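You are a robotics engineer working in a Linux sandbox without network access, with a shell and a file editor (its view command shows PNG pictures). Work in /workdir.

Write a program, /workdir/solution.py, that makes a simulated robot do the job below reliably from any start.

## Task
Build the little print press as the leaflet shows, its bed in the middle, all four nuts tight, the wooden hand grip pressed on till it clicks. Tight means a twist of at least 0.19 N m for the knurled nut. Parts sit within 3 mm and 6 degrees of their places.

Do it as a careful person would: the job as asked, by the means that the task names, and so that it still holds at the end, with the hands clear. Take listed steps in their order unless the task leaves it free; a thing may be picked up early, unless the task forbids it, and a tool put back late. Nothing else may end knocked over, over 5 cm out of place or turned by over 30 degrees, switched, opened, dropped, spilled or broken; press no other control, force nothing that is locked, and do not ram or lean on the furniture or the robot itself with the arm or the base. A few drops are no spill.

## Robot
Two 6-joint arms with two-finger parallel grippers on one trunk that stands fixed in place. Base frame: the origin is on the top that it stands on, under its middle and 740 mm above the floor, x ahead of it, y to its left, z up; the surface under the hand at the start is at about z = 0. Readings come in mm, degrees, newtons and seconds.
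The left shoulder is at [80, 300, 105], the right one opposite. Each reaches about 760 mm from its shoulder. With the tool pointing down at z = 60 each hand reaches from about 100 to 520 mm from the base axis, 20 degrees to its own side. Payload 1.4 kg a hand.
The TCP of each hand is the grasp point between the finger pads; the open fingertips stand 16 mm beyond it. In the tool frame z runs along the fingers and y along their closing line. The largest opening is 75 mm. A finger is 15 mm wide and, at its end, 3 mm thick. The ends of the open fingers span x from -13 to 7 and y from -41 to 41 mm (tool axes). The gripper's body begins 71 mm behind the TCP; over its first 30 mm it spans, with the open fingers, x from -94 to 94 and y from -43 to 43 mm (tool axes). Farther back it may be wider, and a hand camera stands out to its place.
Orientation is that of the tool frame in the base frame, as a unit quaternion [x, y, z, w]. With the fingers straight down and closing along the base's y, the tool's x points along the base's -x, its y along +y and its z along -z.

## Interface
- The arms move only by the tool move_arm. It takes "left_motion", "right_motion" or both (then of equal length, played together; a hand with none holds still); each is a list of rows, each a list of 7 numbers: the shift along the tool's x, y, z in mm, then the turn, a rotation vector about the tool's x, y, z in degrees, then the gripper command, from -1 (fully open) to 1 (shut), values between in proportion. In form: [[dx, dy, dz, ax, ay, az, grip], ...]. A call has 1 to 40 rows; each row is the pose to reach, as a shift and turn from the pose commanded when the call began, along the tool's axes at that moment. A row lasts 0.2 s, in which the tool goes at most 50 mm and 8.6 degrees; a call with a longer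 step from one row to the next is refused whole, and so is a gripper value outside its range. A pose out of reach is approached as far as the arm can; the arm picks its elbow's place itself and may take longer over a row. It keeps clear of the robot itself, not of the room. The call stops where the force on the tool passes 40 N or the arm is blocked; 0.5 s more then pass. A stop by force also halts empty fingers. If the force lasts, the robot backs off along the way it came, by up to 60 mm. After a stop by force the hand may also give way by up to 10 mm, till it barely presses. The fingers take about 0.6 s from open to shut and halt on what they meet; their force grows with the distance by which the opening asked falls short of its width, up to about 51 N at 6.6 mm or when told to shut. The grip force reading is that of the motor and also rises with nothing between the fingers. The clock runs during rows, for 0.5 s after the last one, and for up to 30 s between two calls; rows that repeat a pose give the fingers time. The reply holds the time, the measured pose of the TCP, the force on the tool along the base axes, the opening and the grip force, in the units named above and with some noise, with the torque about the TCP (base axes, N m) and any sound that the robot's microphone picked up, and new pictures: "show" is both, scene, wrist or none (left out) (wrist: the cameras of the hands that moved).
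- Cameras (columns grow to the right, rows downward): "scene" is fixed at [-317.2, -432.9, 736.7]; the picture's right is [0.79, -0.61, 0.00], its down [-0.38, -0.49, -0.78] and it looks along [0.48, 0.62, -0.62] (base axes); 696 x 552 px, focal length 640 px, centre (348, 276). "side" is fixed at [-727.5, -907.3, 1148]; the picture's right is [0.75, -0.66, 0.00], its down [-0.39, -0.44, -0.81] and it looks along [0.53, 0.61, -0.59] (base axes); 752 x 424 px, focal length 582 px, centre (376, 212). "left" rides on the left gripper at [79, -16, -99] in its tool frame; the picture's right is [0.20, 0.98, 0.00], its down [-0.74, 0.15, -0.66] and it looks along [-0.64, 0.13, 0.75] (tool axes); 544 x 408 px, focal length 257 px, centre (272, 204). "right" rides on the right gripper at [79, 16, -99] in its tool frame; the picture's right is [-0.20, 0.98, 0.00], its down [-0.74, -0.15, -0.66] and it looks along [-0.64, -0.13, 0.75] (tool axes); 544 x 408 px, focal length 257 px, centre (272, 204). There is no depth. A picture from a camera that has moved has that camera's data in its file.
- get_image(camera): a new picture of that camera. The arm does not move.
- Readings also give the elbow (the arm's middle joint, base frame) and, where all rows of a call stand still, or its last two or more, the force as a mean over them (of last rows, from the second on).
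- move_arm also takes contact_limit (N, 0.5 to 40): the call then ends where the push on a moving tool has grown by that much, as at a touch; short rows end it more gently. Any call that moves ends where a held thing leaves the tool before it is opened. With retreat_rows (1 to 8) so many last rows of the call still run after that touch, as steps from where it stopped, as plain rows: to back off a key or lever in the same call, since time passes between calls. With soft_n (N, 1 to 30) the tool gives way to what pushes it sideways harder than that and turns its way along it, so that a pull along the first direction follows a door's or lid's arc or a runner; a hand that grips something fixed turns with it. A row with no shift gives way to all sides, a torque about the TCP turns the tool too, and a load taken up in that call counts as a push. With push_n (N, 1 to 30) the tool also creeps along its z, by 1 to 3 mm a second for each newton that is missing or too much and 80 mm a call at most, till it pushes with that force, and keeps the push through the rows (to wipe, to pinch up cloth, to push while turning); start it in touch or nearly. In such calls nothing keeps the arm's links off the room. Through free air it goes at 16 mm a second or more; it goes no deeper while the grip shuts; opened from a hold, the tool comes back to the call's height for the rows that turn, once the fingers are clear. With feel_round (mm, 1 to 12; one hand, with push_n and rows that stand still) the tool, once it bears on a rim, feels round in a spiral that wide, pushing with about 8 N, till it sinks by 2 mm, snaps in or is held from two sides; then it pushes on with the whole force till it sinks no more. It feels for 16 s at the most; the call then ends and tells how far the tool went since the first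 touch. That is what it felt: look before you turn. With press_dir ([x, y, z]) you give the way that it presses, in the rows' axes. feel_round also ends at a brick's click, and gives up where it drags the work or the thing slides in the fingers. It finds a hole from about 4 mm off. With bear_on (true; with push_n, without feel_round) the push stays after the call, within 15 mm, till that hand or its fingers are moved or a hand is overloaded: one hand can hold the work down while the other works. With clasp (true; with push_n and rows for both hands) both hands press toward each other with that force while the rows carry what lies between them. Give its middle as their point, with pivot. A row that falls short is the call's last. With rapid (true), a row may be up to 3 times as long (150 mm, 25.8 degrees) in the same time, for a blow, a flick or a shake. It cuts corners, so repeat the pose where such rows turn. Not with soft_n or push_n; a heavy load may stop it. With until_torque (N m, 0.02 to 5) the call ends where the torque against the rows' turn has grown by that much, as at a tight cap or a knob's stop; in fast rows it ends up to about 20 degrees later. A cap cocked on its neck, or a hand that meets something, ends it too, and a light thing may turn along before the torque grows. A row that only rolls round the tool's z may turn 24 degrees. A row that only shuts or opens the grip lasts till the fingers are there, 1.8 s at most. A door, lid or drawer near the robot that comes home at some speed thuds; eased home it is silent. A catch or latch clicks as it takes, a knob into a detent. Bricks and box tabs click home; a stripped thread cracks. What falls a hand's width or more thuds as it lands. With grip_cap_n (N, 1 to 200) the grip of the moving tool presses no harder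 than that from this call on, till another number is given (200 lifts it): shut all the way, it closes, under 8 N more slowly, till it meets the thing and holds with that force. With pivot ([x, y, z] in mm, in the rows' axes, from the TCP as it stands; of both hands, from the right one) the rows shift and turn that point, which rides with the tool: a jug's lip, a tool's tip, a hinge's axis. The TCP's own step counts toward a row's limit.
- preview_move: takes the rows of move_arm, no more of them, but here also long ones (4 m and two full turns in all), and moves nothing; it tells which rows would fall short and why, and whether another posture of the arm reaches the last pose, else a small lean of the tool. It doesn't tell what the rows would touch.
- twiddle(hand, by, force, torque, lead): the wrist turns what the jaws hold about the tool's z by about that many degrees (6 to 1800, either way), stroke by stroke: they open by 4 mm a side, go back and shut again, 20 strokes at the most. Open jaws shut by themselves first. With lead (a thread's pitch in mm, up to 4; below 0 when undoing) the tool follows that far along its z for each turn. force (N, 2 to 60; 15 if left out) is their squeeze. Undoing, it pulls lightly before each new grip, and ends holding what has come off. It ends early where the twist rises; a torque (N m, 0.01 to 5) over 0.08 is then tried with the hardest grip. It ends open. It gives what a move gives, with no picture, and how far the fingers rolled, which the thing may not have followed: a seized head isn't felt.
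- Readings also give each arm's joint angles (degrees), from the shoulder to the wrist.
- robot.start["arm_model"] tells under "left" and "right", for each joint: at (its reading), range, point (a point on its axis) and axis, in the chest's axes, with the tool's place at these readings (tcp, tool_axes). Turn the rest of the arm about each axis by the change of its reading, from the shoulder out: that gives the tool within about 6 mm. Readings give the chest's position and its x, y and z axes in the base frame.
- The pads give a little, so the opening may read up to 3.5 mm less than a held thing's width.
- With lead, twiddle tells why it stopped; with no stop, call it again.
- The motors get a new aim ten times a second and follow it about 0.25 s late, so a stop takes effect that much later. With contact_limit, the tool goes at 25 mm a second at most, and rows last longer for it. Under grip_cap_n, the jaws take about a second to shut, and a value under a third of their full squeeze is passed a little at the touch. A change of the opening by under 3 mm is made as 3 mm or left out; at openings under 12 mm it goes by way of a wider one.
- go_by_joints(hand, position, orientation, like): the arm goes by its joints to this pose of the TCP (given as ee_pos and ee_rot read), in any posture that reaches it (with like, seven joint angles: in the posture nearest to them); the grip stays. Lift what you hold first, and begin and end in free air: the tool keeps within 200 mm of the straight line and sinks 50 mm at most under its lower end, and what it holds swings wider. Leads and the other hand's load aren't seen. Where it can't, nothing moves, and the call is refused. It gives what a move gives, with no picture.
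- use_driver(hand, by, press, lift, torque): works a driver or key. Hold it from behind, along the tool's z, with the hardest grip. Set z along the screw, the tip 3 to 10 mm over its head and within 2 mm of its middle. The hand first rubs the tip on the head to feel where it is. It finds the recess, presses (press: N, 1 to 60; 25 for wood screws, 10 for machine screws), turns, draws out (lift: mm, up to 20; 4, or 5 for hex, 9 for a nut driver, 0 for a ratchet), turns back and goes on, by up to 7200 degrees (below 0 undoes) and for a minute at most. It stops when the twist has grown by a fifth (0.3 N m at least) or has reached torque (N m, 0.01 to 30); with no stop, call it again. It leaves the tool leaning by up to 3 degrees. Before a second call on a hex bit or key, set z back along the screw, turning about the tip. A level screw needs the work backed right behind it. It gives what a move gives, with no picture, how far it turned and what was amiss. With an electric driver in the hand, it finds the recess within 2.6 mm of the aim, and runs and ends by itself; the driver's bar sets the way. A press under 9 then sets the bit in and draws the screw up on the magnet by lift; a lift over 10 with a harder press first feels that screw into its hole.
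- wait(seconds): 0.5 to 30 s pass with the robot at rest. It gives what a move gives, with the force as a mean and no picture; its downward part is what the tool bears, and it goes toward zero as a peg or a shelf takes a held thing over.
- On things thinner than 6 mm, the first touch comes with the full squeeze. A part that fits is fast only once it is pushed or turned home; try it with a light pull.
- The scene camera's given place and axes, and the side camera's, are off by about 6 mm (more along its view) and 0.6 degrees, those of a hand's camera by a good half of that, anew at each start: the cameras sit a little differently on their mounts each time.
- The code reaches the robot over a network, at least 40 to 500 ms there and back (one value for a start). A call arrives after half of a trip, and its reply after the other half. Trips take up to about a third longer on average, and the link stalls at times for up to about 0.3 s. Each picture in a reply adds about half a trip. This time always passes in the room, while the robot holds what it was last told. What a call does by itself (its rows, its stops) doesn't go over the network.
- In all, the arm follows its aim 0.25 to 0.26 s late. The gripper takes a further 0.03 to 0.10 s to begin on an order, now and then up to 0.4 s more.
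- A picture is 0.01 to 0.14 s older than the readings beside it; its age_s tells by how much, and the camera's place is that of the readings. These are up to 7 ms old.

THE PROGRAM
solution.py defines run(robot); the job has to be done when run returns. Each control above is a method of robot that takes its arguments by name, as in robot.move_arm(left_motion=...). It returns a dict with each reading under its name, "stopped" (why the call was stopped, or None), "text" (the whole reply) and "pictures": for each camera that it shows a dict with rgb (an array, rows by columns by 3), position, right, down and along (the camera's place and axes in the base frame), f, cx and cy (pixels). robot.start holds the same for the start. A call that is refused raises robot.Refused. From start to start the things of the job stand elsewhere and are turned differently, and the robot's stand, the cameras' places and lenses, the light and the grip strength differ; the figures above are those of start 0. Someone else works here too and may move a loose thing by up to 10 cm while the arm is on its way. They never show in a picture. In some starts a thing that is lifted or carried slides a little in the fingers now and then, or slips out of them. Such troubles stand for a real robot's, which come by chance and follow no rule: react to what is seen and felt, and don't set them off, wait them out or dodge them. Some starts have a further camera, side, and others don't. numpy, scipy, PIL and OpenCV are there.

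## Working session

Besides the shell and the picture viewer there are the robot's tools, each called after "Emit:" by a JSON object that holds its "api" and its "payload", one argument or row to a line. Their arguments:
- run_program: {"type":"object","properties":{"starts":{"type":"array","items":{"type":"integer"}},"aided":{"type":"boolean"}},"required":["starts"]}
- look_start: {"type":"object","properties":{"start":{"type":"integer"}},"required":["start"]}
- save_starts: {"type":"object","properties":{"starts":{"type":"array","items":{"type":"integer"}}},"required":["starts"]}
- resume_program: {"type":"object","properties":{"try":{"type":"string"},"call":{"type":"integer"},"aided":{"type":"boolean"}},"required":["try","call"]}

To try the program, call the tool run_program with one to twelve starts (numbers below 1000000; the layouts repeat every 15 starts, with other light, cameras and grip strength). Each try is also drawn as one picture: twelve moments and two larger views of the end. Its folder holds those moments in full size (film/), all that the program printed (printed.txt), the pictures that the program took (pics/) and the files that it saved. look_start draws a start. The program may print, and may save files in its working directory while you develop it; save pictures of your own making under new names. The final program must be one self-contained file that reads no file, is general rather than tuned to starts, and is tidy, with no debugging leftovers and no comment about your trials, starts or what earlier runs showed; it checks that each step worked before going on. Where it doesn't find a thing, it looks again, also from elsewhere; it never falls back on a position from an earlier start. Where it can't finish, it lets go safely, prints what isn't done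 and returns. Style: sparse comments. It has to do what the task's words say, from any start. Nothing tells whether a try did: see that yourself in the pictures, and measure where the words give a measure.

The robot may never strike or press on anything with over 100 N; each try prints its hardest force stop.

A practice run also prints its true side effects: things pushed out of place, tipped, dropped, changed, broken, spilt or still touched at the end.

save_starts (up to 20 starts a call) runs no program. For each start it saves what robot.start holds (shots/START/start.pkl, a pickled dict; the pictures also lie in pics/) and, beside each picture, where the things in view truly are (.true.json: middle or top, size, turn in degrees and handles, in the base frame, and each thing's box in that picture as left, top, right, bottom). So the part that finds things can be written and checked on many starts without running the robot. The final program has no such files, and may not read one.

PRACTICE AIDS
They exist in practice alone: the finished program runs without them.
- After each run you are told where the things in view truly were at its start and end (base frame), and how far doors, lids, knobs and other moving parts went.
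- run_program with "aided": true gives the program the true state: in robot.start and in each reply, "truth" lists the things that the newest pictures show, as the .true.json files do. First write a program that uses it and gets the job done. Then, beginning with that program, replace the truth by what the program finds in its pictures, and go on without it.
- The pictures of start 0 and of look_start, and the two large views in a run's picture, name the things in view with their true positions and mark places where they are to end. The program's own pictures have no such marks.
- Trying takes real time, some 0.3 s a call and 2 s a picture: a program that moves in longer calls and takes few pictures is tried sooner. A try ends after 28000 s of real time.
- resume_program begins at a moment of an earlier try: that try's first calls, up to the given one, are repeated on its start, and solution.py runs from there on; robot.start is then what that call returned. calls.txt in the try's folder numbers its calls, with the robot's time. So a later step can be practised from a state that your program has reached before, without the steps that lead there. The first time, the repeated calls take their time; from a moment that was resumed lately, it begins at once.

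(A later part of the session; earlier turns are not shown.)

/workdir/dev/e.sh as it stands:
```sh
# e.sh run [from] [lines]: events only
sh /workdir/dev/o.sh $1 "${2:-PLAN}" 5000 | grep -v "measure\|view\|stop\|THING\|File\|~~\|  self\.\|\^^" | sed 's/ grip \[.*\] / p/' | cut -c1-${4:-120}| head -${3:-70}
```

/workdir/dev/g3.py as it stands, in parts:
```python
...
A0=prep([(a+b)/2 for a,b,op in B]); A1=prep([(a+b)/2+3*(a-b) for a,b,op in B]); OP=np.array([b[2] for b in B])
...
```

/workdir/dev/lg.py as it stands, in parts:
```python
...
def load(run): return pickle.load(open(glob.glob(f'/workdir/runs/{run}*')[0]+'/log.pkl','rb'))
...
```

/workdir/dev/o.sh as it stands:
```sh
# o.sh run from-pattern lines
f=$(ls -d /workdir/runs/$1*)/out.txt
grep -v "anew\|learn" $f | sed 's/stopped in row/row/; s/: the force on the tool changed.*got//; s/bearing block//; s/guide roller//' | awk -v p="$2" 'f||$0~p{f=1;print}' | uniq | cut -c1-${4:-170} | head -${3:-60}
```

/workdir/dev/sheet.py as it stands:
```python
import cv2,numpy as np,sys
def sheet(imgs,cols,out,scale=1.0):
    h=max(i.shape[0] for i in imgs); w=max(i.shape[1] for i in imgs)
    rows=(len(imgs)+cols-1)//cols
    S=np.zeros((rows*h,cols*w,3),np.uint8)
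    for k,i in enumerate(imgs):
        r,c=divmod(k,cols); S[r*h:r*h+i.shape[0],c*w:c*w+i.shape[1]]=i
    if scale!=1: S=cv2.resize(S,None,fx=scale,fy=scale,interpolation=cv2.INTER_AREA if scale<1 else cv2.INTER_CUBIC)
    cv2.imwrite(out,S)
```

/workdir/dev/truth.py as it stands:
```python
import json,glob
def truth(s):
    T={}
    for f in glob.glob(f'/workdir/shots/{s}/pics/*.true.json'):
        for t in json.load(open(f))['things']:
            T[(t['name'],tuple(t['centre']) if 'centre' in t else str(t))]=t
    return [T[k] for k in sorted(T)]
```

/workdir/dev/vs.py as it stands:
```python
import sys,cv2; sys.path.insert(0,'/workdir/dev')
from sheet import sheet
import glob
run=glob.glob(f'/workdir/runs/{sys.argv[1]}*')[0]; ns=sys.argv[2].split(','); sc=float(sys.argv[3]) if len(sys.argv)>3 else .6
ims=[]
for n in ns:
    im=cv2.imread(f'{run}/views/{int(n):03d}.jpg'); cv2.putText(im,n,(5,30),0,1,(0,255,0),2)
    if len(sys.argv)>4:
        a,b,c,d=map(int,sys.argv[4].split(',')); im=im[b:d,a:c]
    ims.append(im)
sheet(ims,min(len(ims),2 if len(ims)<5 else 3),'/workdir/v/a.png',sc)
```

```bash
cd /workdir; cat > /tmp/n.py <<'E'
import sys; sys.path[:0]=['/workdir','/workdir/dev']
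import numpy as np
from truth import truth
for s in range(15):
    out=[]
    for t in truth(s):
        x,y,z=t['centre']; d=min(np.hypot(x-60,y-300),np.hypot(x-60,y+300))
        if d<175 or d>500 or np.hypot(x,y)<150: out.append('%s(%.0f,%.0f) d%.0f yaw%.0f'%(t['name'].replace(' bearing block','').replace(' roller',''),x,y,d,t['yaw']))
    print(s,'; '.join(out))
E
python /tmp/n.py
```

```text
0 
1 knurled nut(36,-423) d125 yaw-10; plain steel(175,-265) d120 yaw90; tall(-32,271) d96 yaw-145
2 lino block(174,189) d159 yaw144
3 yoke(172,271) d116 yaw127
4 knurled nut(72,-50) d250 yaw65; short(166,216) d135 yaw22; yoke(186,361) d140 yaw66
5 knurled nut(179,-348) d128 yaw-96; short(95,426) d131 yaw-103; tall(228,282) d169 yaw-84
6 tall(154,366) d115 yaw142; yoke(79,445) d146 yaw-119
7 knurled nut(548,-423) d503 yaw43; plain steel(225,-315) d166 yaw90; short(94,89) d214 yaw-80; yoke(221,350) d169 yaw39
8 knurled nut(148,-348) d100 yaw-171; yoke(231,284) d172 yaw68
9 knurled nut(160,-432) d166 yaw-122; lino block(127,144) d170 yaw21; short(60,125) d175 yaw-13; tall(186,377) d148 yaw23; yoke(99,-60) d243 yaw151
10 knurled nut(494,-575) d514 yaw0
11 knurled nut(93,-134) d169 yaw-50; short(81,112) d189 yaw121; short(154,248) d107 yaw0; yoke(119,453) d164 yaw-130; yoke(208,218) d169 yaw-34
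12 knurled nut(152,-347) d103 yaw-71; short(125,158) d156 yaw16; yoke(151,314) d92 yaw172
13 lino block(155,245) d110 yaw-3; yoke(536,490) d513 yaw-136
14 lino block(111,-178) d132 yaw48; short(133,3) d306 yaw-4; short(180,-258) d127 yaw77; tall(66,94) d206 yaw-50
```

```bash
cd /workdir; awk -F'[][ ]' '$2>=355 && $2<=400' runs/026_start46/out.txt | grep -v "anew\|learn" | cut -c1-330 | head -50
```

```text
[356 610] view 71 left tcp [-19.7  161.32 199.8 ] gap 74.60 q [-100.  -41.   28.   82.   -3.  -79.]
[356 610] found tall bearing block [-27.38 271.38   0.04] 124.85 
[356 610] PLAN tall bearing block left cost 6.29 from [-27.38 271.38   0.04] to [250.  60.   0.] grip [-0.  0. 32.] 0.00 False 1
[360 629] view 72 left tcp [-58.95 250.38  97.93] gap 74.60 q [-167.  -12.   34.   86.   -6.   68.]
[360 629]    measure tall bearing block q 0.96 c 0.87 s 1.00 [-29.6 267.9   4.4] yaw 124.5 far 215
[362 632]   stop left stopped in row 3 (left hand): the force on the tool changed by as much as was asked; the commanded pose now lies on the row's line, as far along as the tool got [ 0.1  0.8 -0.7] []
[363 634] TROUBLE the fingers met something on the way to the tall bearing block
[363 634] PLAN tall bearing block left cost 6.09 from [-27.41 269.77   0.08] to [250.  60.   0.] grip [14.61  0.   38.89] 8.00 False 1
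[364 640]   stop left stopped in row 4 (left hand): the arm was blocked (arm near the robot's body); the commanded pose is now the measured one [ 0.2 -1.  -0.1] []
[365 641]   stop left None [ 0.6 -0.3 -0.3] ['left hand out of reach, approached as far as the arm can: row 2 (row 2: joint 4 at its end (1 is at the shoulder); short by 7.0 mm and 0.0 degrees)']
[366 642]   stop left None [ 0.2 -1.1  1.3] ["left hand out of reach, approached as far as the arm can: row 2 (row 2: the arm would meet the robot's body; short by 4.0 mm and 2.0 degrees)"]
[367 642]   stop left None [ 1.3  0.7 -0.5] ['left hand out of reach, approached as far as the arm can: row 1 (row 1: joint 4 at its end (1 is at the shoulder); short by 4.0 mm and 0.0 degrees)']
[368 643]   stop left None [0.9 0.5 0.2] ["left hand out of reach, approached as far as the arm can: row 2 (row 2: the arm would meet the robot's body; short by 8.0 mm and 3.0 degrees)"]
[369 644]   stop left None [0.  0.3 0.3] ['left hand out of reach, approached as far as the arm can: row 1 (row 1: joint 4 at its end (1 is at the shoulder); short by 6.0 mm and 0.0 degrees)']
[369 644] TROUBLE the arm was stopped on its way
[369 644] PLAN tall bearing block left cost 6.09 from [-27.41 269.77   0.08] to [250.  60.   0.] grip [14.61  0.   38.89] 8.00 False 1
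[370 650]   stop left None [-1.   0.4  0.5] ["left hand out of reach, approached as far as the arm can: row 1 (row 1: the arm would meet the robot's body; short by 3.0 mm and 1.0 degrees)"]
[371 651]   stop left None [0.4 0.1 0.4] ['left hand out of reach, approached as far as the arm can: row 1 (row 1: joint 4 at its end (1 is at the shoulder); short by 5.0 mm and 0.0 degrees)']
[372 652]   stop left None [-0.5 -0.9  0.1] ["left hand out of reach, approached as far as the arm can: row 1 (row 1: the arm would meet the robot's body; short by 4.0 mm and 1.0 degrees)"]
[373 652]   stop left None [ 0.5  0.  -0.4] ['left hand out of reach, approached as far as the arm can: row 1 (row 1: joint 4 at its end (1 is at the shoulder); short by 7.0 mm and 0.0 degrees)']
[374 653]   stop left None [-0.9 -0.1  0.5] ["left hand out of reach, approached as far as the arm can: row 1 (row 1: the arm would meet the robot's body; short by 4.0 mm and 1.0 degrees)"]
[375 654]   stop left None [ 1.1  0.7 -0.2] ['left hand out of reach, approached as far as the arm can: row 1 (row 1: joint 4 at its end (1 is at the shoulder); short by 6.0 mm and 0.0 degrees)']
[375 654] TROUBLE the arm was stopped on its way
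[375 654] PLAN tall bearing block left cost 6.09 from [-27.41 269.77   0.08] to [250.  60.   0.] grip [14.61  0.   38.89] 8.00 False 1
[376 660]   stop left None [-0.6  0.3  1.1] ["left hand out of reach, approached as far as the arm can: row 1 (row 1: the arm would meet the robot's body; short by 5.0 mm and 1.0 degrees)"]
[377 661]   stop left None [ 0.2  1.1 -1.1] ['left hand out of reach, approached as far as the arm can: row 1 (row 1: joint 4 at its end (1 is at the shoulder); short by 6.0 mm and 0.0 degrees)']
[378 661]   stop left None [-0.5  1.4  0.3] ["left hand out of reach, approached as far as the arm can: row 1 (row 1: the arm would meet the robot's body; short by 4.0 mm and 1.0 degrees)"]
[379 662]   stop left None [ 0.5  0.2 -0.4] ['left hand out of reach, approached as far as the arm can: row 1 (row 1: joint 4 at its end (1 is at the shoulder); short by 5.0 mm and 0.0 degrees)']
[380 663]   stop left None [-1.1  0.1  0.9] ["left hand out of reach, approached as far as the arm can: row 1 (row 1: the arm would meet the robot's body; short by 5.0 mm and 1.0 degrees)"]
[381 664]   stop left None [ 1.3 -0.2 -0.4] ['left hand out of reach, approached as far as the arm can: row 1 (row 1: joint 4 at its end (1 is at the shoulder); short by 6.0 mm and 0.0 degrees)']
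[381 664] TROUBLE the arm was stopped on its way
[381 664] PLAN tall bearing block left cost 6.09 from [-27.41 269.77   0.08] to [250.  60.   0.] grip [14.61  0.   38.89] 8.00 False 1
[382 670]   stop left None [-0.6 -0.3  0. ] ["left hand out of reach, approached as far as the arm can: row 1 (row 1: the arm would meet the robot's body; short by 5.0 mm and 1.0 degrees)"]
[383 670]   stop left None [ 0.2  0.3 -0.3] ['left hand out of reach, approached as far as the arm can: row 1 (row 1: joint 4 at its end (1 is at the shoulder); short by 7.0 mm and 0.0 degrees)']
[384 671]   stop left None [-1.3  0.4  0.3] ["left hand out of reach, approached as far as the arm can: row 1 (row 1: the arm would meet the robot's body; short by 4.0 mm and 0.0 degrees)"]
[385 672]   stop left None [ 0.  -0.1  0.7] ['left hand out of reach, approached as far as the arm can: row 1 (row 1: joint 4 at its end (1 is at the shoulder); short by 5.0 mm and 0.0 degrees)']
[386 673]   stop left None [-0.9  0.   0.9] ["left hand out of reach, approached as far as the arm can: row 1 (row 1: the arm would meet the robot's body; short by 3.0 mm and 0.0 degrees)"]
[387 674]   stop left None [-1.   0.4 -0.4] ['left hand out of reach, approached as far as the arm can: row 1 (row 1: joint 4 at its end (1 is at the shoulder); short by 6.0 mm and 0.0 degrees)']
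[387 674] TROUBLE the arm was stopped on its way
[387 674] PLAN tall bearing block left cost 6.09 from [-27.41 269.77   0.08] to [250.  60.   0.] grip [14.61  0.   38.89] 8.00 False 1
[388 680]   stop left None [ 0.1 -0.1  0.4] ["left hand out of reach, approached as far as the arm can: row 1 (row 1: the arm would meet the robot's body; short by 5.0 mm and 0.0 degrees)"]
[389 680]   stop left None [-0.1  0.5 -0.3] ['left hand out of reach, approached as far as the arm can: row 1 (row 1: joint 4 at its end (1 is at the shoulder); short by 6.0 mm and 0.0 degrees)']
[390 681]   stop left None [-0.8 -0.3  1.2] ["left hand out of reach, approached as far as the arm can: row 1 (row 1: the arm would meet the robot's body; short by 5.0 mm and 0.0 degrees)"]
[391 682]   stop left None [-0.5  0.3 -0.6] ['left hand out of reach, approached as far as the arm can: row 1 (row 1: joint 4 at its end (1 is at the shoulder); short by 7.0 mm and 0.0 degrees)']
[392 683]   stop left None [ 0.2 -0.5 -0.2] ["left hand out of reach, approached as far as the arm can: row 1 (row 1: the arm would meet the robot's body; short by 5.0 mm and 0.0 degrees)"]
[393 684]   stop left None [ 1.  -0.2 -0.1] ['left hand out of reach, approached as far as the arm can: row 1 (row 1: joint 4 at its end (1 is at the shoulder); short by 7.0 mm and 0.0 degrees)']
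[393 684] TROUBLE the arm was stopped on its way
[393 684] PLAN tall bearing block left cost 6.09 from [-27.41 269.77   0.08] to [250.  60.   0.] grip [14.61  0.   38.89] 8.00 False 1
[394 689]   stop left None [-0.6 -1.2  0.6] ["left hand out of reach, approached as far as the arm can: row 1 (row 1: the arm would meet the robot's body; short by 5.0 mm and 0.0 degrees)"]
[395 690]   stop left None [ 1.1 -0.6 -0.5] ['left hand out of reach, approached as far as the arm can: row 1 (row 1: joint 4 at its end (1 is at the shoulder); short by 6.0 mm and 0.0 degrees)']
```

```bash
cd /workdir; sh dev/e.sh 026_start49 PLAN 60 170
```

```text
[79 202] PLAN short  left cost 1.97 from [417.63 305.45  -0.01] to [313.91 173.01  14.1 ] p15.00 True 0
[89 227] GRIP short  gap 15.10 off [-0.53  0.17  0.32]
[91 232] SOUND ['heard: thud']
[91 232] TROUBLE the short  has slipped
[94 235] PLAN short  right cost 3.36 from [178.38 220.03  -0.  ] to [318.15  69.14  14.08] p30.00 True 0
[98 247] found short  [139.19 285.5   -0.  ] 112.44 
[98 247] PLAN short  right cost 3.93 from [139.19 285.5   -0.  ] to [318.15  69.14  14.08] p50.00 True 0
[107 260] GRIP short  gap 14.90 off [-1.22 -0.53  1.09]
[112 277] TROUBLE the short  has slid in the fingers
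[120 295] found short  [480.71 242.22  -0.  ] 87.34 tumbled
[120 295] PLAN handover short  4.84 [317.44 -67.96  75.43] 2
[123 329] found short  [484.37 242.59   0.02] 86.96 tumbled
[123 329] TROUBLE no way to take the short  to its place
```

```bash
cd /workdir; awk -F'[][ ]' '$2>=79 && $2<=125' runs/026_start49/out.txt | grep -v "anew" | cut -c1-200 | head -90; ls runs/026_start49 runs/026_start49/film; cat runs/026_start49/printed.txt | head -30
```

```text
[79 202] view 22 left tcp [227.57 -62.42 152.97] gap 74.90 q [-84.  13.   5.  61.  28.  92.]
[79 202]    measure brass roller q 0.79 c 0.88 s 1.00 [305.9 -57.7  23.9] yaw -88.4 far 262
[79 202]    learn brass roller d [-2.11  3.48  1.91] [ 0.12 -0.67  0.1 ] strain 1.9
[79 202]    measure white guide roller q 0.77 c 0.80 s 1.00 [347.4 -73.4   7.8] yaw 86.5 far 291
[79 202]    learn white guide roller d [-1.18 -3.78 -2.78] [ 0.11 -0.37 -0.28] strain 1.5
[79 202]    measure hand grip q 0.94 c 0.91 s 0.81 [ 261.8 -214.    34.1] yaw -89.2 far 310
[79 202]    learn hand grip d [1.89 2.9  3.1 ] [-0.03 -1.05  0.83] strain 2.9
[79 202]    learn steel roller d [0.04 0.   0.25] [-0.02 -0.63 -0.  ] strain 0.5
[79 202] found steel roller [242.68 -59.59  22.  ] 91.28 
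[79 202] PLAN short bearing block left cost 1.97 from [417.63 305.45  -0.01] to [313.91 173.01  14.1 ] grip [ 5.41  0.   27.4 ] 15.00 True 0
[83 219] view 23 left tcp [416.76 292.07  98.06] gap 74.90 q [ -2.  18.  -2.  75.  14. -89.]
[83 219]    measure short bearing block q 0.93 c 0.93 s 1.00 [416.9 304.9  -2.2] yaw 87.3 far 214
[83 219]    learn short bearing block d [-0.6   0.68 -2.2 ] [ 0.33 -0.27  0.08] strain 1.1
[83 219]    measure bed q 0.84 c 0.93 s 1.00 [383.6 469.1  13.2] yaw 92.3 far 328
[83 219]    learn bed d [-0.11 -0.72  0.2 ] [-0.21 -0.11 -0.02] strain 0.3
[83 219]    measure yoke q 0.94 c 0.98 s 1.00 [452.8 449.1   0.2] yaw 98.4 far 316
[83 219]    learn yoke d [ 0.24 -0.12  0.18] [-0.03 -0.18  0.11] strain 0.1
[89 227] GRIP short bearing block gap 15.10 off [-0.53  0.17  0.32]
[91 232] SOUND ['heard: thud']
[91 232]   stop left stopped in row 11 (left hand): the held thing left the tool; the commanded pose is now the measured one [1.4 0.1 1.5] []
[91 232] TROUBLE the short bearing block has slipped
[94 235] PLAN short bearing block right cost 3.36 from [178.38 220.03  -0.  ] to [318.15  69.14  14.08] grip [-21.     0.    30.61] 30.00 True 0
[98 247] view 24 right tcp [201.4  165.31  89.17] gap 74.90 q [ 69.  35. -21.  56.  22. -39.]
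[98 247]    learn short bearing block d [-20.17   0.03  10.12] [-1.61 -2.09 -0.03] strain 6.3
[98 247] found short bearing block [139.19 285.5   -0.  ] 112.44 
[98 247] PLAN short bearing block right cost 3.93 from [139.19 285.5   -0.  ] to [318.15  69.14  14.08] grip [-23.66   0.    29.03] 50.00 True 0
[101 253] view 25 right tcp [168.66 215.65  72.17] gap 74.90 q [ 70.  29.   0.  20.  32. -28.]
[101 253]    measure short bearing block q 0.95 c 0.94 s 0.73 [136.6 286.8   5.9] yaw 112.3 far 219
[101 253]    learn short bearing block d [2.21 1.92 5.86] [-0.16 -0.11 -0.18] strain 3.3
[101 253]    measure yoke q 0.63 c 0.74 s 1.00 [186.5 374.2   0.8] yaw 155.9 far 293
[101 253]    learn yoke d [12.15 -3.17  0.85] [-0.27 -0.87 -1.49] strain 11.6
[101 253]    measure lino block q 0.91 c 0.97 s 1.00 [242.6 271.3  -1.1] yaw 8.0 far 201
[101 253]    learn lino block d [-12.78   5.32  -1.07] [ 0.88  0.6  -2.32] strain 19.0
[102 255]   stop right None [-0.6 -2.  -0.8] ["right hand out of reach, approached as far as the arm can: row 4 (row 4: the arm would meet the robot's body; short by 5.0 mm and 0.0 degrees)"]
[107 260] GRIP short bearing block gap 14.90 off [-1.22 -0.53  1.09]
[111 274] view 26 right tcp [291.09  69.35 161.05] gap 14.90 q [ 70.  16.  -5.  54. -43.  59.]
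[111 274]    measure press base q 0.83 c 0.82 s 0.39 [303.  129.7   5.2] yaw 90.0 far 222
[111 274]    learn press base d [ 9.12 12.57  5.12] [ 0.21 -2.19 -2.4 ] strain 10.4
[111 274]    measure short bearing block q 0.90 c 0.97 s 0.68 [307.3  66.7 118.9] yaw 2.5 far 151
[111 274]    learn short bearing block d [-7.31  0.14 -9.29] [ 0.12  8.56 -0.4 ] strain 7.3
[112 277] TROUBLE the short bearing block has slid in the fingers
[113 282]   stop right stopped in row 9 (right hand): the force on the tool changed by as much as was asked; the commanded pose now lies on the row's line, as far along as the tool got [-0.6 -0.9 -1.6
[120 295] view 27 left tcp [328.46 261.04 153.14] gap 74.90 q [ 21. -21.  43.  51. -40. -91.]
[120 295]    measure press base q 0.84 c 0.83 s 0.81 [317.  120.4  -0.7] yaw 92.5 far 310
[120 295]    learn press base d [ -1.6  -11.85  -0.77] [-0.09  0.15  2.29] strain 8.7
[120 295]    measure short bearing block q 0.11 c 0.00 s 1.00 [406.  234.6   0.5] yaw 63.5 far 300
[120 295]    learn short bearing block d [-0.   -0.28 -0.44] [ 0.06  0.04 -0.  ] strain 0.0
[120 295] found short bearing block [480.71 242.22  -0.  ] 87.34 tumbled
[120 295] PLAN handover short bearing block 4.84 [317.44 -67.96  75.43] 2
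[123 329] view 28 left tcp [484.11 258.17  90.36] gap 74.90 q [ -4.  35. -25.  82.   6. -91.]
[123 329]    learn short bearing block d [ 1.14  0.31 -2.8 ] [ 2.35 -0.38  0.01] strain 11.3
[123 329] found short bearing block [484.37 242.59   0.02] 86.96 tumbled
[123 329] TROUBLE no way to take the short bearing block to its place
[123 329] TROUBLE no way to take the short bearing block to its place
[123 329] TROUBLE no way to take the short bearing block to its place
[123 329] TROUBLE no way to take the short bearing block to its place
[123 329] TROUBLE no way to take the short bearing block to its place
[123 329] TROUBLE no way to take the short bearing block to its place
[123 329] TROUBLE no way to take the short bearing block to its place
[123 329] TROUBLE no way to take the short bearing block to its place
[123 329] TROUBLE no way to take the short bearing block to its place
runs/026_start49:
calls.txt
film
film.png
fits.pkl
log.pkl
out.txt
pics
printed.txt
solution.py
states
views

runs/026_start49/film:
00_0s.png
01_19s.png
02_45s.png
03_62s.png
04_85s.png
05_108s.png
06_136s.png
07_162s.png
08_195s.png
09_225s.png
10_273s.png
11_343s.png
Trouble: the short bearing block has slipped.
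Trouble: the short bearing block has slid in the fingers.
Trouble: no place to put the short bearing block down.
Trouble: no place to put the short bearing block down.
Trouble: no way to take the short bearing block to its place.
Trouble: no way to take the short bearing block to its place.
Trouble: no way to take the short bearing block to its place.
Trouble: no way to take the short bearing block to its place.
Trouble: no way to take the short bearing block to its place.
Trouble: no way to take the short bearing block to its place.
Trouble: no way to take the short bearing block to its place.
Trouble: no way to take the short bearing block to its place.
Trouble: no way to take the short bearing block to its place.
Not done: short bearing block, white guide roller, steel roller, bed, lino block, tall bearing block, brass roller, yoke, nut, hand grip
```

View /workdir/runs/026_start49/film.png

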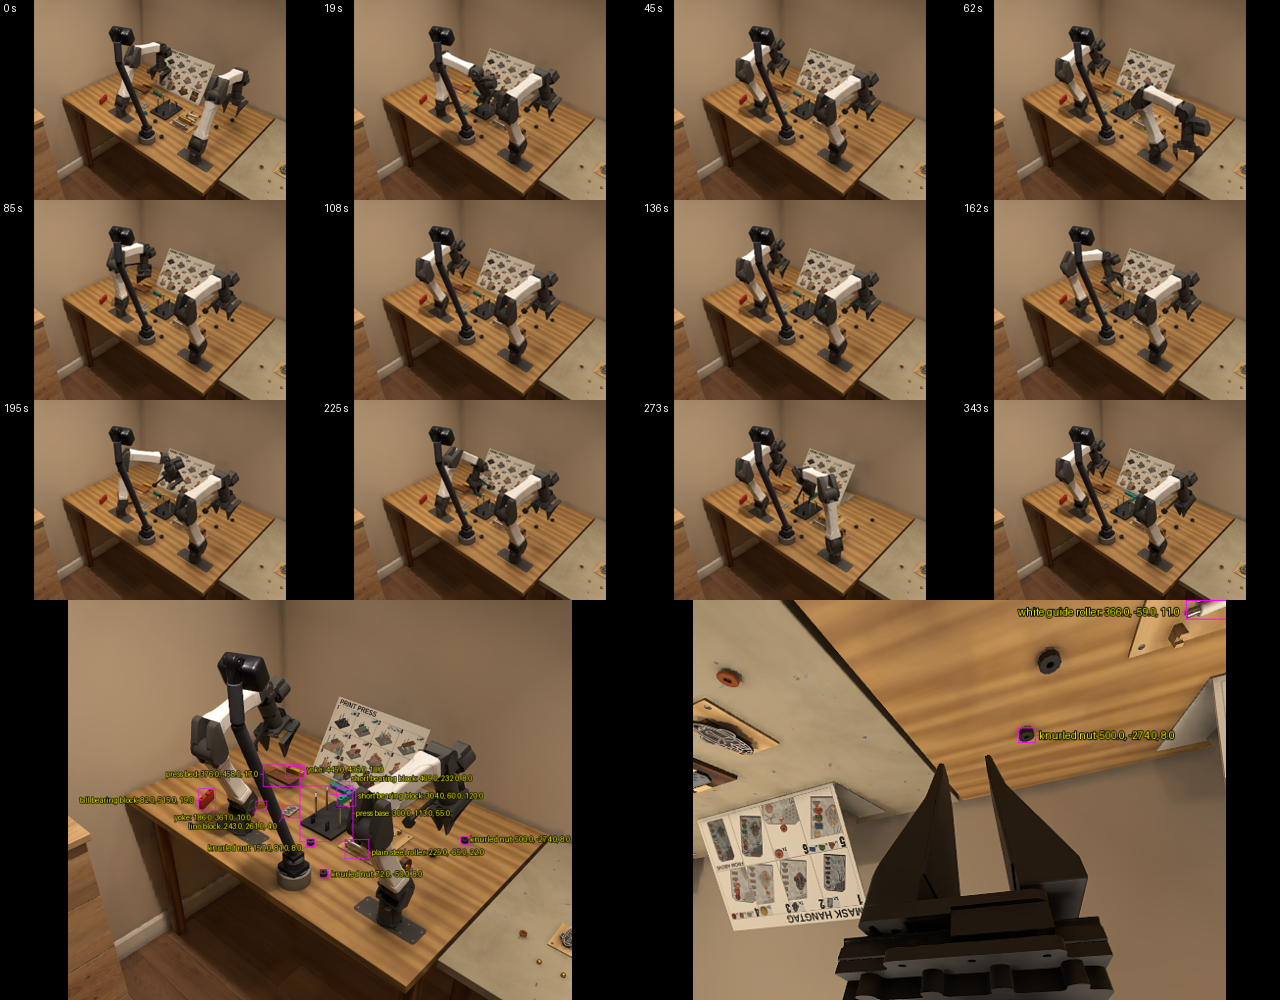

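```bash
cd /workdir; python dev/vs.py 026_start49 24,25,26,28 0.6; sed -n 88,94p runs/026_start49/calls.txt | cut -c1-200; python - <<'E'
import pickle
L=pickle.load(open('/workdir/runs/026_start49/log.pkl','rb'))
for i in (89,90,91,92,93,107,108,109,110,112,113,114):
    n,k,r=L[i]; print(i,n,len(k.get('left_motion',k.get('right_motion',[]))),{a:b for a,b in k.items() if 'motion' not in a},r['clock'],r['left_ee_pos'],r['left_finger_gap'],r['left_grasp_force'],r['right_ee_pos'],r['right_finger_gap'],r['right_grasp_force'])
E
```

```text
88 226.2 s move_arm
89 227.4 s move_arm
90 229.3 s move_arm
91 232.2 s move_arm
92 233.4 s move_arm
93 234.6 s move_arm
94 234.7 s get_image
89 move_arm 2 {} 227.4 [406.7, 300.1, 24.0] 15.1 53.3 [244.9, -325.3, 216.3] 74.9 0.1
90 move_arm 6 {} 229.3 [409.7, 300.4, 56.8] 15.1 52.6 [244.9, -325.3, 216.3] 74.9 0.1
91 move_arm 22 {} 232.2 [389.6, 240.3, 155.1] 0.0 41.2 [244.9, -325.3, 216.3] 74.9 0.0
92 move_arm 2 {} 233.4 [389.7, 240.3, 155.0] 23.0 0.1 [244.9, -325.4, 216.3] 74.9 0.0
93 move_arm 3 {} 234.6 [384.3, 238.5, 177.7] 23.0 0.0 [244.9, -325.4, 216.3] 74.9 0.1
107 move_arm 2 {} 260.5 [244.6, 317.1, 216.8] 23.0 0.1 [137.5, 258.7, 41.6] 14.9 53.1
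108 move_arm 6 {} 262.3 [244.6, 317.1, 216.8] 23.0 0.1 [136.8, 259.1, 71.6] 14.9 52.7
109 move_arm 32 {} 273.2 [244.6, 317.1, 216.8] 23.0 0.1 [285.5, 62.2, 158.9] 14.9 52.5
110 wait 0 {'seconds': 0.5} 274.4 [244.6, 317.1, 216.8] 23.0 0.0 [285.5, 62.2, 158.8] 14.9 53.1
112 move_arm 2 {} 276.8 [244.6, 317.1, 216.8] 23.0 0.1 [286.2, 63.1, 165.3] 14.9 53.0
113 move_arm 36 {'contact_limit': 5} 282.4 [244.6, 317.2, 216.8] 23.0 0.0 [288.3, 63.7, 142.4] 14.9 52.6
114 move_arm 2 {} 283.4 [244.6, 317.2, 216.8] 23.0 0.1 [288.5, 63.4, 142.0] 22.8 0.2
```

View /workdir/v/a.png

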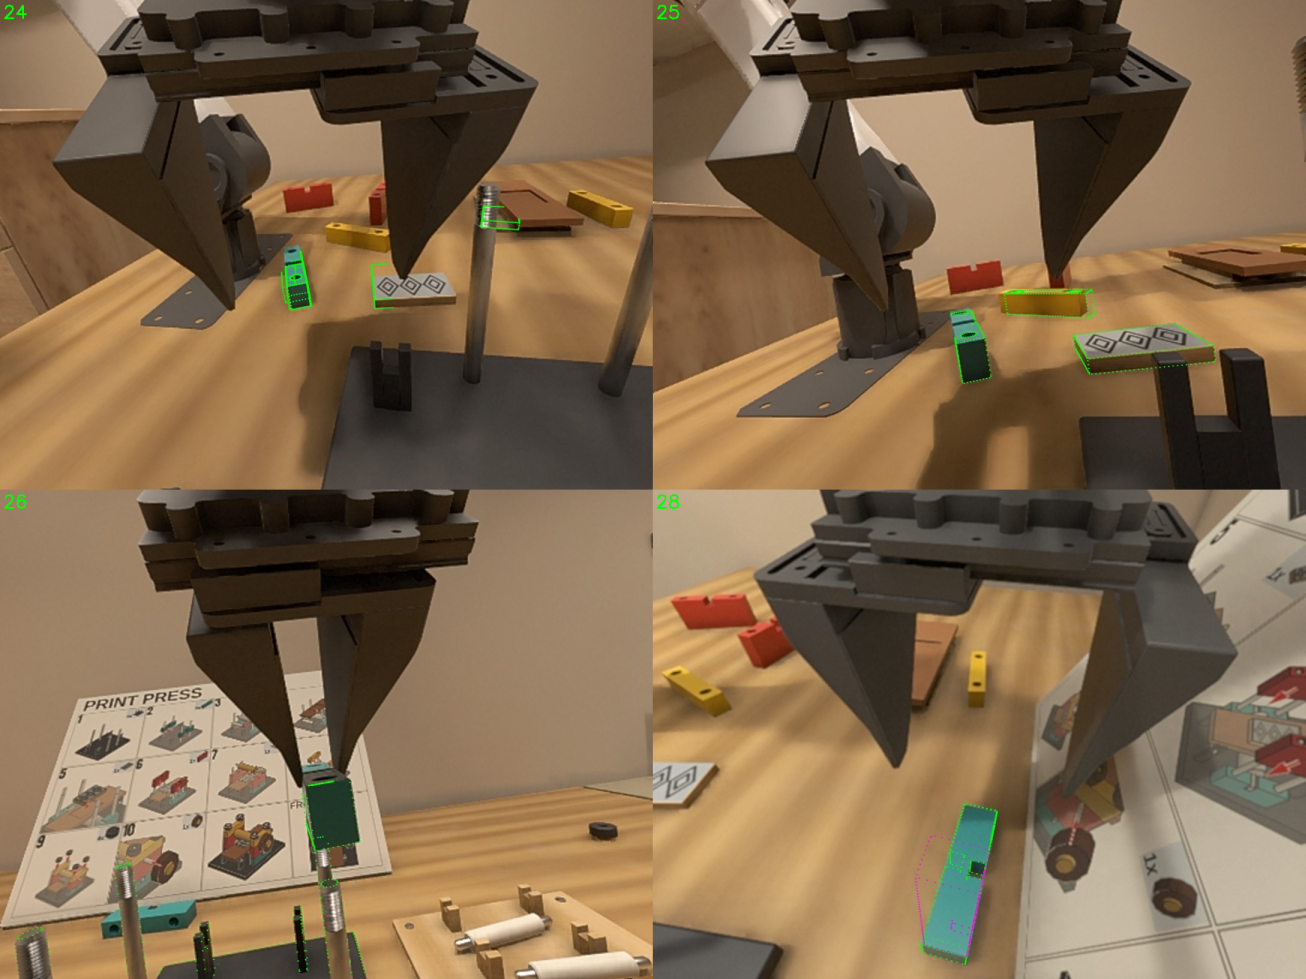

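```bash
cd /workdir; for r in runs/*; do if [ -f $r/out.txt ]; then echo "$r grips $(grep -c GRIP $r/out.txt) left-tool $(grep -c 'left the tool' $r/out.txt) thud $(grep -c thud $r/out.txt)"; fi; done | grep -v "grips 0"; python - <<'E'
import re,glob
for f in sorted(glob.glob('/workdir/runs/02[56]*/out.txt')):
    L=open(f).read().split('\n'); out=[]
    for i,l in enumerate(L):
        if ' GRIP ' in l:
            name=l.split('GRIP ')[1].split(' gap')[0]
            for m in L[i+1:i+14]:
                if 'learn '+name in m:
                    v=[float(x) for x in re.findall(r'-?\d+\.\d*',m.split(' d ')[1])]
                    out.append('%s %.0f/%.0f'%(name[:4],(v[0]**2+v[2]**2)**.5,abs(v[4]))); break
    print(f.split('/')[-2],' | '.join(out))
E
```

```text
runs/025_start47 grips 22 left-tool 0 thud 0
runs/025_start48 grips 24 left-tool 0 thud 0
runs/026_start45 grips 21 left-tool 0 thud 0
runs/026_start46 grips 9 left-tool 0 thud 0
runs/026_start49 grips 2 left-tool 1 thud 1
runs/026_start50 grips 1 left-tool 0 thud 0
025_start47 shor 1/0 | shor 0/0 | shor 1/0 | whit 1/0 | whit 1/0 | stee 2/1 | bed 0/0 | lino 2/0 | lino 1/0 | tall 1/0 | tall 1/0 | bras 1/0 | yoke 2/0 | yoke 0/1 | nut 2/1 | nut 0/1 | nut 1/0 | nut 2/2 | hand 2/0 | bed 3/0 | bed 3/0 | bed 2/0
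025_start48 shor 1/0 | shor 2/0 | whit 1/0 | whit 2/1 | stee 2/0 | bed 2/1 | lino 1/0 | lino 1/0 | lino 1/0 | tall 1/0 | tall 1/0 | bras 1/0 | yoke 0/0 | yoke 0/0 | yoke 1/0 | nut 6/0 | nut 1/0 | nut 1/0 | nut 7/0 | nut 7/1 | nut 3/0 | nut 1/1 | hand 1/1 | bed 1/0
026_start45 shor 1/0 | shor 1/0 | shor 2/0 | whit 1/0 | whit 0/0 | stee 2/1 | bed 1/0 | lino 1/1 | tall 0/0 | tall 1/0 | tall 1/0 | bras 1/1 | yoke 0/0 | yoke 1/1 | yoke 1/0 | nut 1/1 | nut 2/0 | nut 2/1 | nut 7/2 | nut 1/1 | hand 1/1
026_start46 shor 2/0 | shor 1/0 | whit 1/1 | whit 1/0 | stee 2/1 | stee 2/0 | bed 1/0 | lino 1/2 | tall 1/0
026_start49 shor 23/2 | shor 12/9
026_start50 shor 2/0
```

```bash
cd /workdir; sh dev/e.sh 026_start45 PLAN 400 150 | grep -v " S \| left [0-9-]\|peck\|found" | cut -c1-150 | tail -62
```

```text
[324 613] inspect tall  True [-0.6  -0.01  0.59] [0.6  0.01 1.01]
[324 613] PLAN tall  left cost 0.31 from [209.22 542.88   0.01] to [310. 120.   0.] p0.00 False 0
[331 631] GRIP tall  gap 15.70 off [-2.2   0.3  -0.37]
[341 652] PLAN tall  right cost 1.96 from [309.16 120.99   0.  ] to [174.86 207.36  36.14] p40.00 True 0
[351 671] GRIP tall  gap 15.70 off [-0.58  0.32  0.3 ]
[373 699] down tall  10.47 [ 0.31  0.98 10.74] [-0.3 -0.1 -0.8]
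[396 725] down tall  8.40 [0.54 0.52 8.74] [ 0.4  0.8 -0.9]
[409 742] down tall  0.49 [1.07 0.9  0.55] [ 0.2  0.4 -0.5]
[414 750] inspect tall  True [-0.17  0.25  0.32] [0.17 0.34 0.36]
[414 750] axle sides [54.75, np.float64(6.610504910848348)]
[414 750] PLAN brass roller left cost 0.31 from [275.76 -15.38  21.9 ] to [217.53 176.68  70.2 ] p8.00 True 0
[421 773] GRIP brass roller gap 25.20 off [-1.03 -0.51  1.14]
[438 796] down brass roller -0.00 [0.5  0.15 0.61] [-0.3 -0.3 -0.8]
[443 803] inspect brass roller True [ 0.24 -0.11 -0.08] [0.24 0.22 0.32]
[443 803] PLAN yoke left cost 2.22 from [240.79 445.62   0.01] to [258.67 145.21  74.06] p8.00 True 0
[450 817] GRIP yoke gap 15.10 off [-0.47  0.19  0.31]
[465 843] down yoke -0.29 [0.96 0.59 0.62] [-0.5  0.7 -0.3]
[470 849] inspect yoke True [0.34 0.08 0.02] [0.34 0.25 0.07]
[470 849] PLAN yoke left cost 3.43 from [298.49 671.67   0.01] to [175.23 207.06  74.66] p15.00 True 0
[477 866] GRIP yoke gap 15.10 off [0.22 0.41 0.82]
[482 879] TROUBLE the yoke has slid in the fingers
[490 896] PLAN yoke left cost 3.34 from [309.11  90.14   0.  ] to [175.22 207.07  75.01] p8.00 True 0
[498 906] GRIP yoke gap 15.10 off [-0.82 -0.69  0.2 ]
[514 927] down yoke -0.04 [0.84 0.71 0.33] [0.1 0.9 0.6]
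[519 933] inspect yoke True [-0.61  0.63  0.12] [0.61 0.78 0.22]
[519 933] PLAN nut left cost 0.03 from [155.41  25.41   0.04] to [242.2  123.02  94.54] p8.00 True 0
[525 944] GRIP nut gap 24.90 off [ 0.65 -0.36  0.6 ]
[541 969] down nut 7.81 [0.69 0.14 7.81] [-1.   0.3  0.6]
[597 1078] T 0.00 160.00 [0.   0.04 0.07 0.04 0.01 0.02 0.   0.09 0.03 0.04 0.01 0.02 0.01 0.04 0.02]
[621 1108] T 0.00 141.83 [0.   0.02 0.   0.04 0.   0.06 0.02 0.02 0.1  0.12 0.09 0.21 0.27 0.3  0.36 0.35 0.38 0.32 0.31]
[626 1112] PLAN nut left cost 0.03 from [137.65 -81.28   0.03] to [275.18 167.89  93.56] p8.00 True 0
[632 1128] GRIP nut gap 24.40 off [-0.93 -0.36  0.4 ]
[648 1149] down nut 7.71 [0.54 0.34 7.71] [0.  0.  1.6]
[702 1257] T 0.01 160.33 [ 0.   -0.04 -0.01  0.01  0.02  0.02  0.06 -0.02  0.01  0.05  0.01  0.04  0.04  0.05  0.02]
[727 1288] T 0.00 139.50 [0.   0.05 0.04 0.01 0.07 0.04 0.04 0.06 0.05 0.09 0.07 0.22 0.29 0.29 0.37 0.41 0.42 0.41]
[732 1292] PLAN nut right cost 0.90 from [ 454.55 -105.87   -0.  ] to [158.57 185.26  94.66] p30.00 True 0
[742 1310] GRIP nut gap 24.10 off [-0.09  0.2   0.13]
[783 1356] down nut 8.33 [2.09 0.13 8.33] [ 0.5 -0.3  0.3]
[843 1475] T 0.00 173.33 [ 0.   -0.01  0.04  0.02  0.06  0.03  0.05  0.04  0.05  0.03  0.04  0.02  0.11  0.08  0.21  0.21  0.29  0.32]
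[851 1489] T 0.00 9.50 [0.   0.44 0.41]
[856 1494] PLAN nut right cost 1.67 from [ 588.97 -152.15   -0.01] to [192.11 230.72  95.1 ] p40.00 True 0
[863 1508] GRIP nut gap 23.80 off [-0.38 -0.51  0.27]
[895 1544] TROUBLE the base is not where it was
[939 1641] PLAN nut left cost 0.12 from [280.23  90.57   0.  ] to [192.01 232.03  94.65] p8.00 True 0
[946 1656] GRIP nut gap 24.90 off [-0.16 -0.19  0.73]
[960 1674] down nut 9.23 [1.24 0.05 9.23] [ 0.5 -0.1  0.7]
[1017 1787] T 0.00 176.00 [0.   0.04 0.04 0.02 0.04 0.07 0.03 0.01 0.03 0.06 0.04 0.09 0.04 0.05 0.1  0.17 0.26]
[1029 1805] T 0.00 22.00 [0.   0.27 0.35 0.39 0.36 0.36 0.42]
[1045 1824] T 0.01 9.50 [0.   0.46 0.45]
[1059 1840] T 0.00 9.50 [0.   0.46 0.5 ]
[1077 1862] T 0.02 15.00 [0.   0.44 0.33 0.5  0.42]
[1096 1882] T 0.01 25.50 [0.   0.38 0.36 0.29 0.22 0.47 0.45]
[1101 1886] PLAN hand grip right cost 3.72 from [ 235.45 -166.25   31.04] to [273.9  135.32  69.8 ] p-10.00 True 0
[1110 1904] GRIP hand grip gap 51.30 off [-0.16  0.32  0.38]
[1136 1936] down hand grip 3.02 [3.02 0.11 1.6 ] [-0.1  0.2  0.1]
[1141 1942] inspect hand grip True [ 2.98 -0.61  0.56] [2.98 0.61 0.56]
[1149 1965] squeeze 12 36.80
[1150 1966] squeeze 30 34.50
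[1151 1967] squeeze 200 33.90
[1152 1968] SOUND ['heard: snap']
[1155 1971] wheel True 0.63
[1159 1988] BED -0.37 [ 0.5 -0.4  1.1]
```

```bash
cd /workdir; awk -F'[][ ]' '$2>=356 && $2<=363' runs/026_start46/out.txt | grep -v "anew" | cut -c1-200 | head -20; python - <<'E'
import pickle,sys
sys.path[:0]=['/workdir','/workdir/dev']
import dbg; from sol import *
L=pickle.load(open('/workdir/runs/026_start46/log.pkl','rb'))
for i in range(358,365):
    n,k,r=L[i]; print(i,n,len(k.get('left_motion',k.get('right_motion',[]))),{a:b for a,b in k.items() if 'motion' not in a},r['clock'],r['left_ee_pos'],r['left_finger_gap'],r['left_force'],r['left_moment'],r['left_joint angles'], k.get('left_motion',[[]])[-1][:3])
print(L[362][2]['text'])
E
python dev/vs.py 026_start46 72 1
```

```text
[356 610] view 71 left tcp [-19.7  161.32 199.8 ] gap 74.60 q [-100.  -41.   28.   82.   -3.  -79.]
[356 610]    learn tall bearing block d [-0.08  0.89  3.47] [ 1.46  0.54 -0.01] strain 6.8
[356 610] found tall bearing block [-27.38 271.38   0.04] 124.85 
[356 610] PLAN tall bearing block left cost 6.29 from [-27.38 271.38   0.04] to [250.  60.   0.] grip [-0.  0. 32.] 0.00 False 1
[360 629] view 72 left tcp [-58.95 250.38  97.93] gap 74.60 q [-167.  -12.   34.   86.   -6.   68.]
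[360 629]    measure tall bearing block q 0.96 c 0.87 s 1.00 [-29.6 267.9   4.4] yaw 124.5 far 215
[360 629]    learn tall bearing block d [-1.63  3.81  4.4 ] [ 1.14  0.13 -0.32] strain 12.3
[362 632]   stop left stopped in row 3 (left hand): the force on the tool changed by as much as was asked; the commanded pose now lies on the row's line, as far along as the tool got [ 0.1  0.8 -0.7] 
[363 634] TROUBLE the fingers met something on the way to the tall bearing block
[363 634] PLAN tall bearing block left cost 6.09 from [-27.41 269.77   0.08] to [250.  60.   0.] grip [14.61  0.   38.89] 8.00 False 1
358 move_arm 7 {} 627.8 [-52.3, 250.2, 99.2] 74.6 [0.3, 0.9, 0.8] [-0.06, 0.05, 0.02] [166.6, -11.9, 0.0, 124.5, 86.1, 83.8, -67.7] [12.39422574521356, -34.712131814333546, 32.64085569132267]
359 wait 0 {'seconds': 0.5} 628.8 [-52.3, 250.2, 99.0] 74.6 [0.5, 1.1, -0.1] [0.0, 0.04, -0.01] [166.6, -11.8, 0.0, 124.5, 86.1, 83.7, -67.7] []Traceback (most recent call last):
  File "<stdin>", line 6, in <module>
KeyError: 'clock'
```

View /workdir/v/a.png

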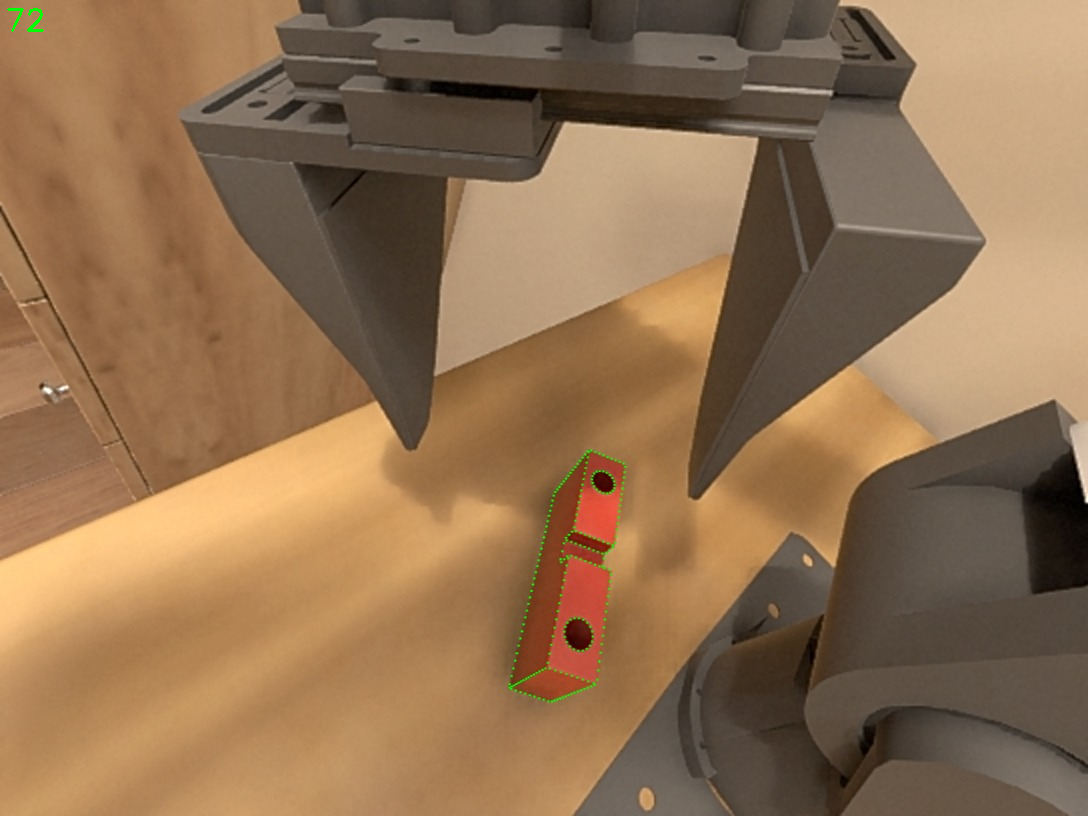

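```bash
cd /workdir; cp -r src src_026; cat > /tmp/g4.py <<'E'
import sys; sys.path[:0]=['/workdir','/workdir/dev']
from guard import *
from scipy.optimize import least_squares
import g3
from g3 import A0,A1,OP
def model(p,A,op):
    hs=p[8:].reshape(-1,4); F=np.tile(hs[:3],(len(op),1,1)); F[:,:,1]+=op[:,None]/2
    hs=np.concatenate([F,F*(1,-1,1,1),np.tile(hs[3:],(len(op),1,1))],1)
    P=np.concatenate([hs[...,:3],np.ones_like(hs[...,:1])],2).transpose(0,2,1); R=hs[...,3]
    a,b,c=((x@P)[:,:3] for x in A)
    a=a-np.array([p[0],0,0])[:,None]; a[:,2]-=np.clip(a[:,2],p[1],264); d1=np.linalg.norm(a,axis=1)-40-R
    d3=np.linalg.norm(b-np.array([p[2],0,p[3]])[:,None],axis=1)-p[4]-R
    c[:,1]-=np.clip(c[:,1],-p[5],p[5]); c[:,2]-=p[6]; d4=np.linalg.norm(c,axis=1)-p[7]-R
    return np.stack([d1,d3,d4],1).min((1,2))
def res(p): d=model(p,A0,OP); return d*14.4/np.maximum(model(p,A1,OP)-d,4)
p0=np.r_[-10,-15,8,-3,48,76,-66,30, 2,2,2,14, -2,14,-51,20, -35,-12,-53,44, 85,-20,-109,23.]
r=least_squares(lambda p:np.r_[res(p),(p-p0)*.08],p0,loss='soft_l1',f_scale=2,max_nfev=60); print(r.cost,r.x.round(),np.percentile(model(r.x.round(),A0,OP),[0,1,5,25,50,75,95,99,100]))
E
OMP_NUM_THREADS=1 python /tmp/g4.py
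```

```text
6988.459338334829 [  -9.  -16.    8.   -1.   48.   67.  -67.   38.    2.    3.    2.   13.   -0.   17.  -52.   17.  -33.  -12.  -53.   45.   85.  -19. -110.   23.] [-13.31  -8.54  -6.17  -2.61  -0.25   2.05   5.84   7.94  22.67]
```

```bash
cd /workdir; grep -n "found nut" runs/026_start46/out.txt | head; grep -B12 "found nut \[ *24[0-9]\.[0-9]* -88" runs/026_start46/out.txt | grep view; grep -h "found nut" runs/02[4-6]*/out.txt | awk '{gsub(/[][]/," "); if ($6<-520) print $5,$6}' | sort -k2 -n | head -20
```

```text
64:[17 40] found nut [ 363.15 -236.35   -0.  ] -0.13 
89:[23 54] found nut [ 423.91 -416.73   -0.  ] 0.04 
99:[26 60] found nut [ 361.52 -523.27    0.  ] 0.01 
136:[45 97] found nut [ 399.12 -233.53    0.  ] -0.00 
483:[349 594] found nut [ 242.5  -886.07    0.  ] -0.02 
487:[352 599] found nut [  40.04 -421.      0.  ] -0.01 
242.5 -886.07
361.52 -523.27
```

```bash
cd /workdir; sed -n 476,488p runs/026_start46/out.txt | cut -c1-150; python dev/vs.py 026_start46 $(sed -n 470,483p runs/026_start46/out.txt | grep view | tail -1 | awk '{print $4}') 0.8
```

```text
[337 568] view 66 left tcp [343.36 427.2  154.54] gap 74.60 q [ 16. -15.  27.  44.  22. -24.]
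[337 568]    anew nut q 0.24 c 0.35 s 1.00 [411.5 590.1  -0.6] yaw 0.0 far 351
[341 576] view 67 right tcp [   5.34 -553.72  154.6 ] gap 74.50 q [-79.  -3.  18.  81. -22. -92.]
[345 584] view 68 left tcp [333.18 469.22 154.69] gap 74.60 q [13.  4. 11. 61. 35. 16.]
[349 594] view 69 right tcp [ 263.4  -723.64  160.97] gap 74.50 q [-63.  21. -14.  59. -18.  98.]
[349 594]    anew nut q 0.67 c 0.36 s 1.00 [ 244.1 -884.9    3.4] yaw -0.0 far 335
[349 594]    learn nut d [1.56 3.02 3.36] [ 0.03 -2.39  0.  ] strain 1.8
[349 594] found nut [ 242.5  -886.07    0.  ] -0.02 
[352 599] view 70 right tcp [ 103.27 -434.49  190.2 ] gap 74.50 q [-93. -38.  27.  80.  14.  21.]
[352 599]    anew nut q 0.99 c 0.96 s 1.00 [  41.  -420.     2.5] yaw -0.0 far 291
[352 599]    learn nut d [0.84 0.82 2.46] [ 0.76 -0.6   0.  ] strain 0.5
[352 599] found nut [  40.04 -421.      0.  ] -0.01 
[356 610] view 71 left tcp [-19.7  161.32 199.8 ] gap 74.60 q [-100.  -41.   28.   82.   -3.  -79.]
```

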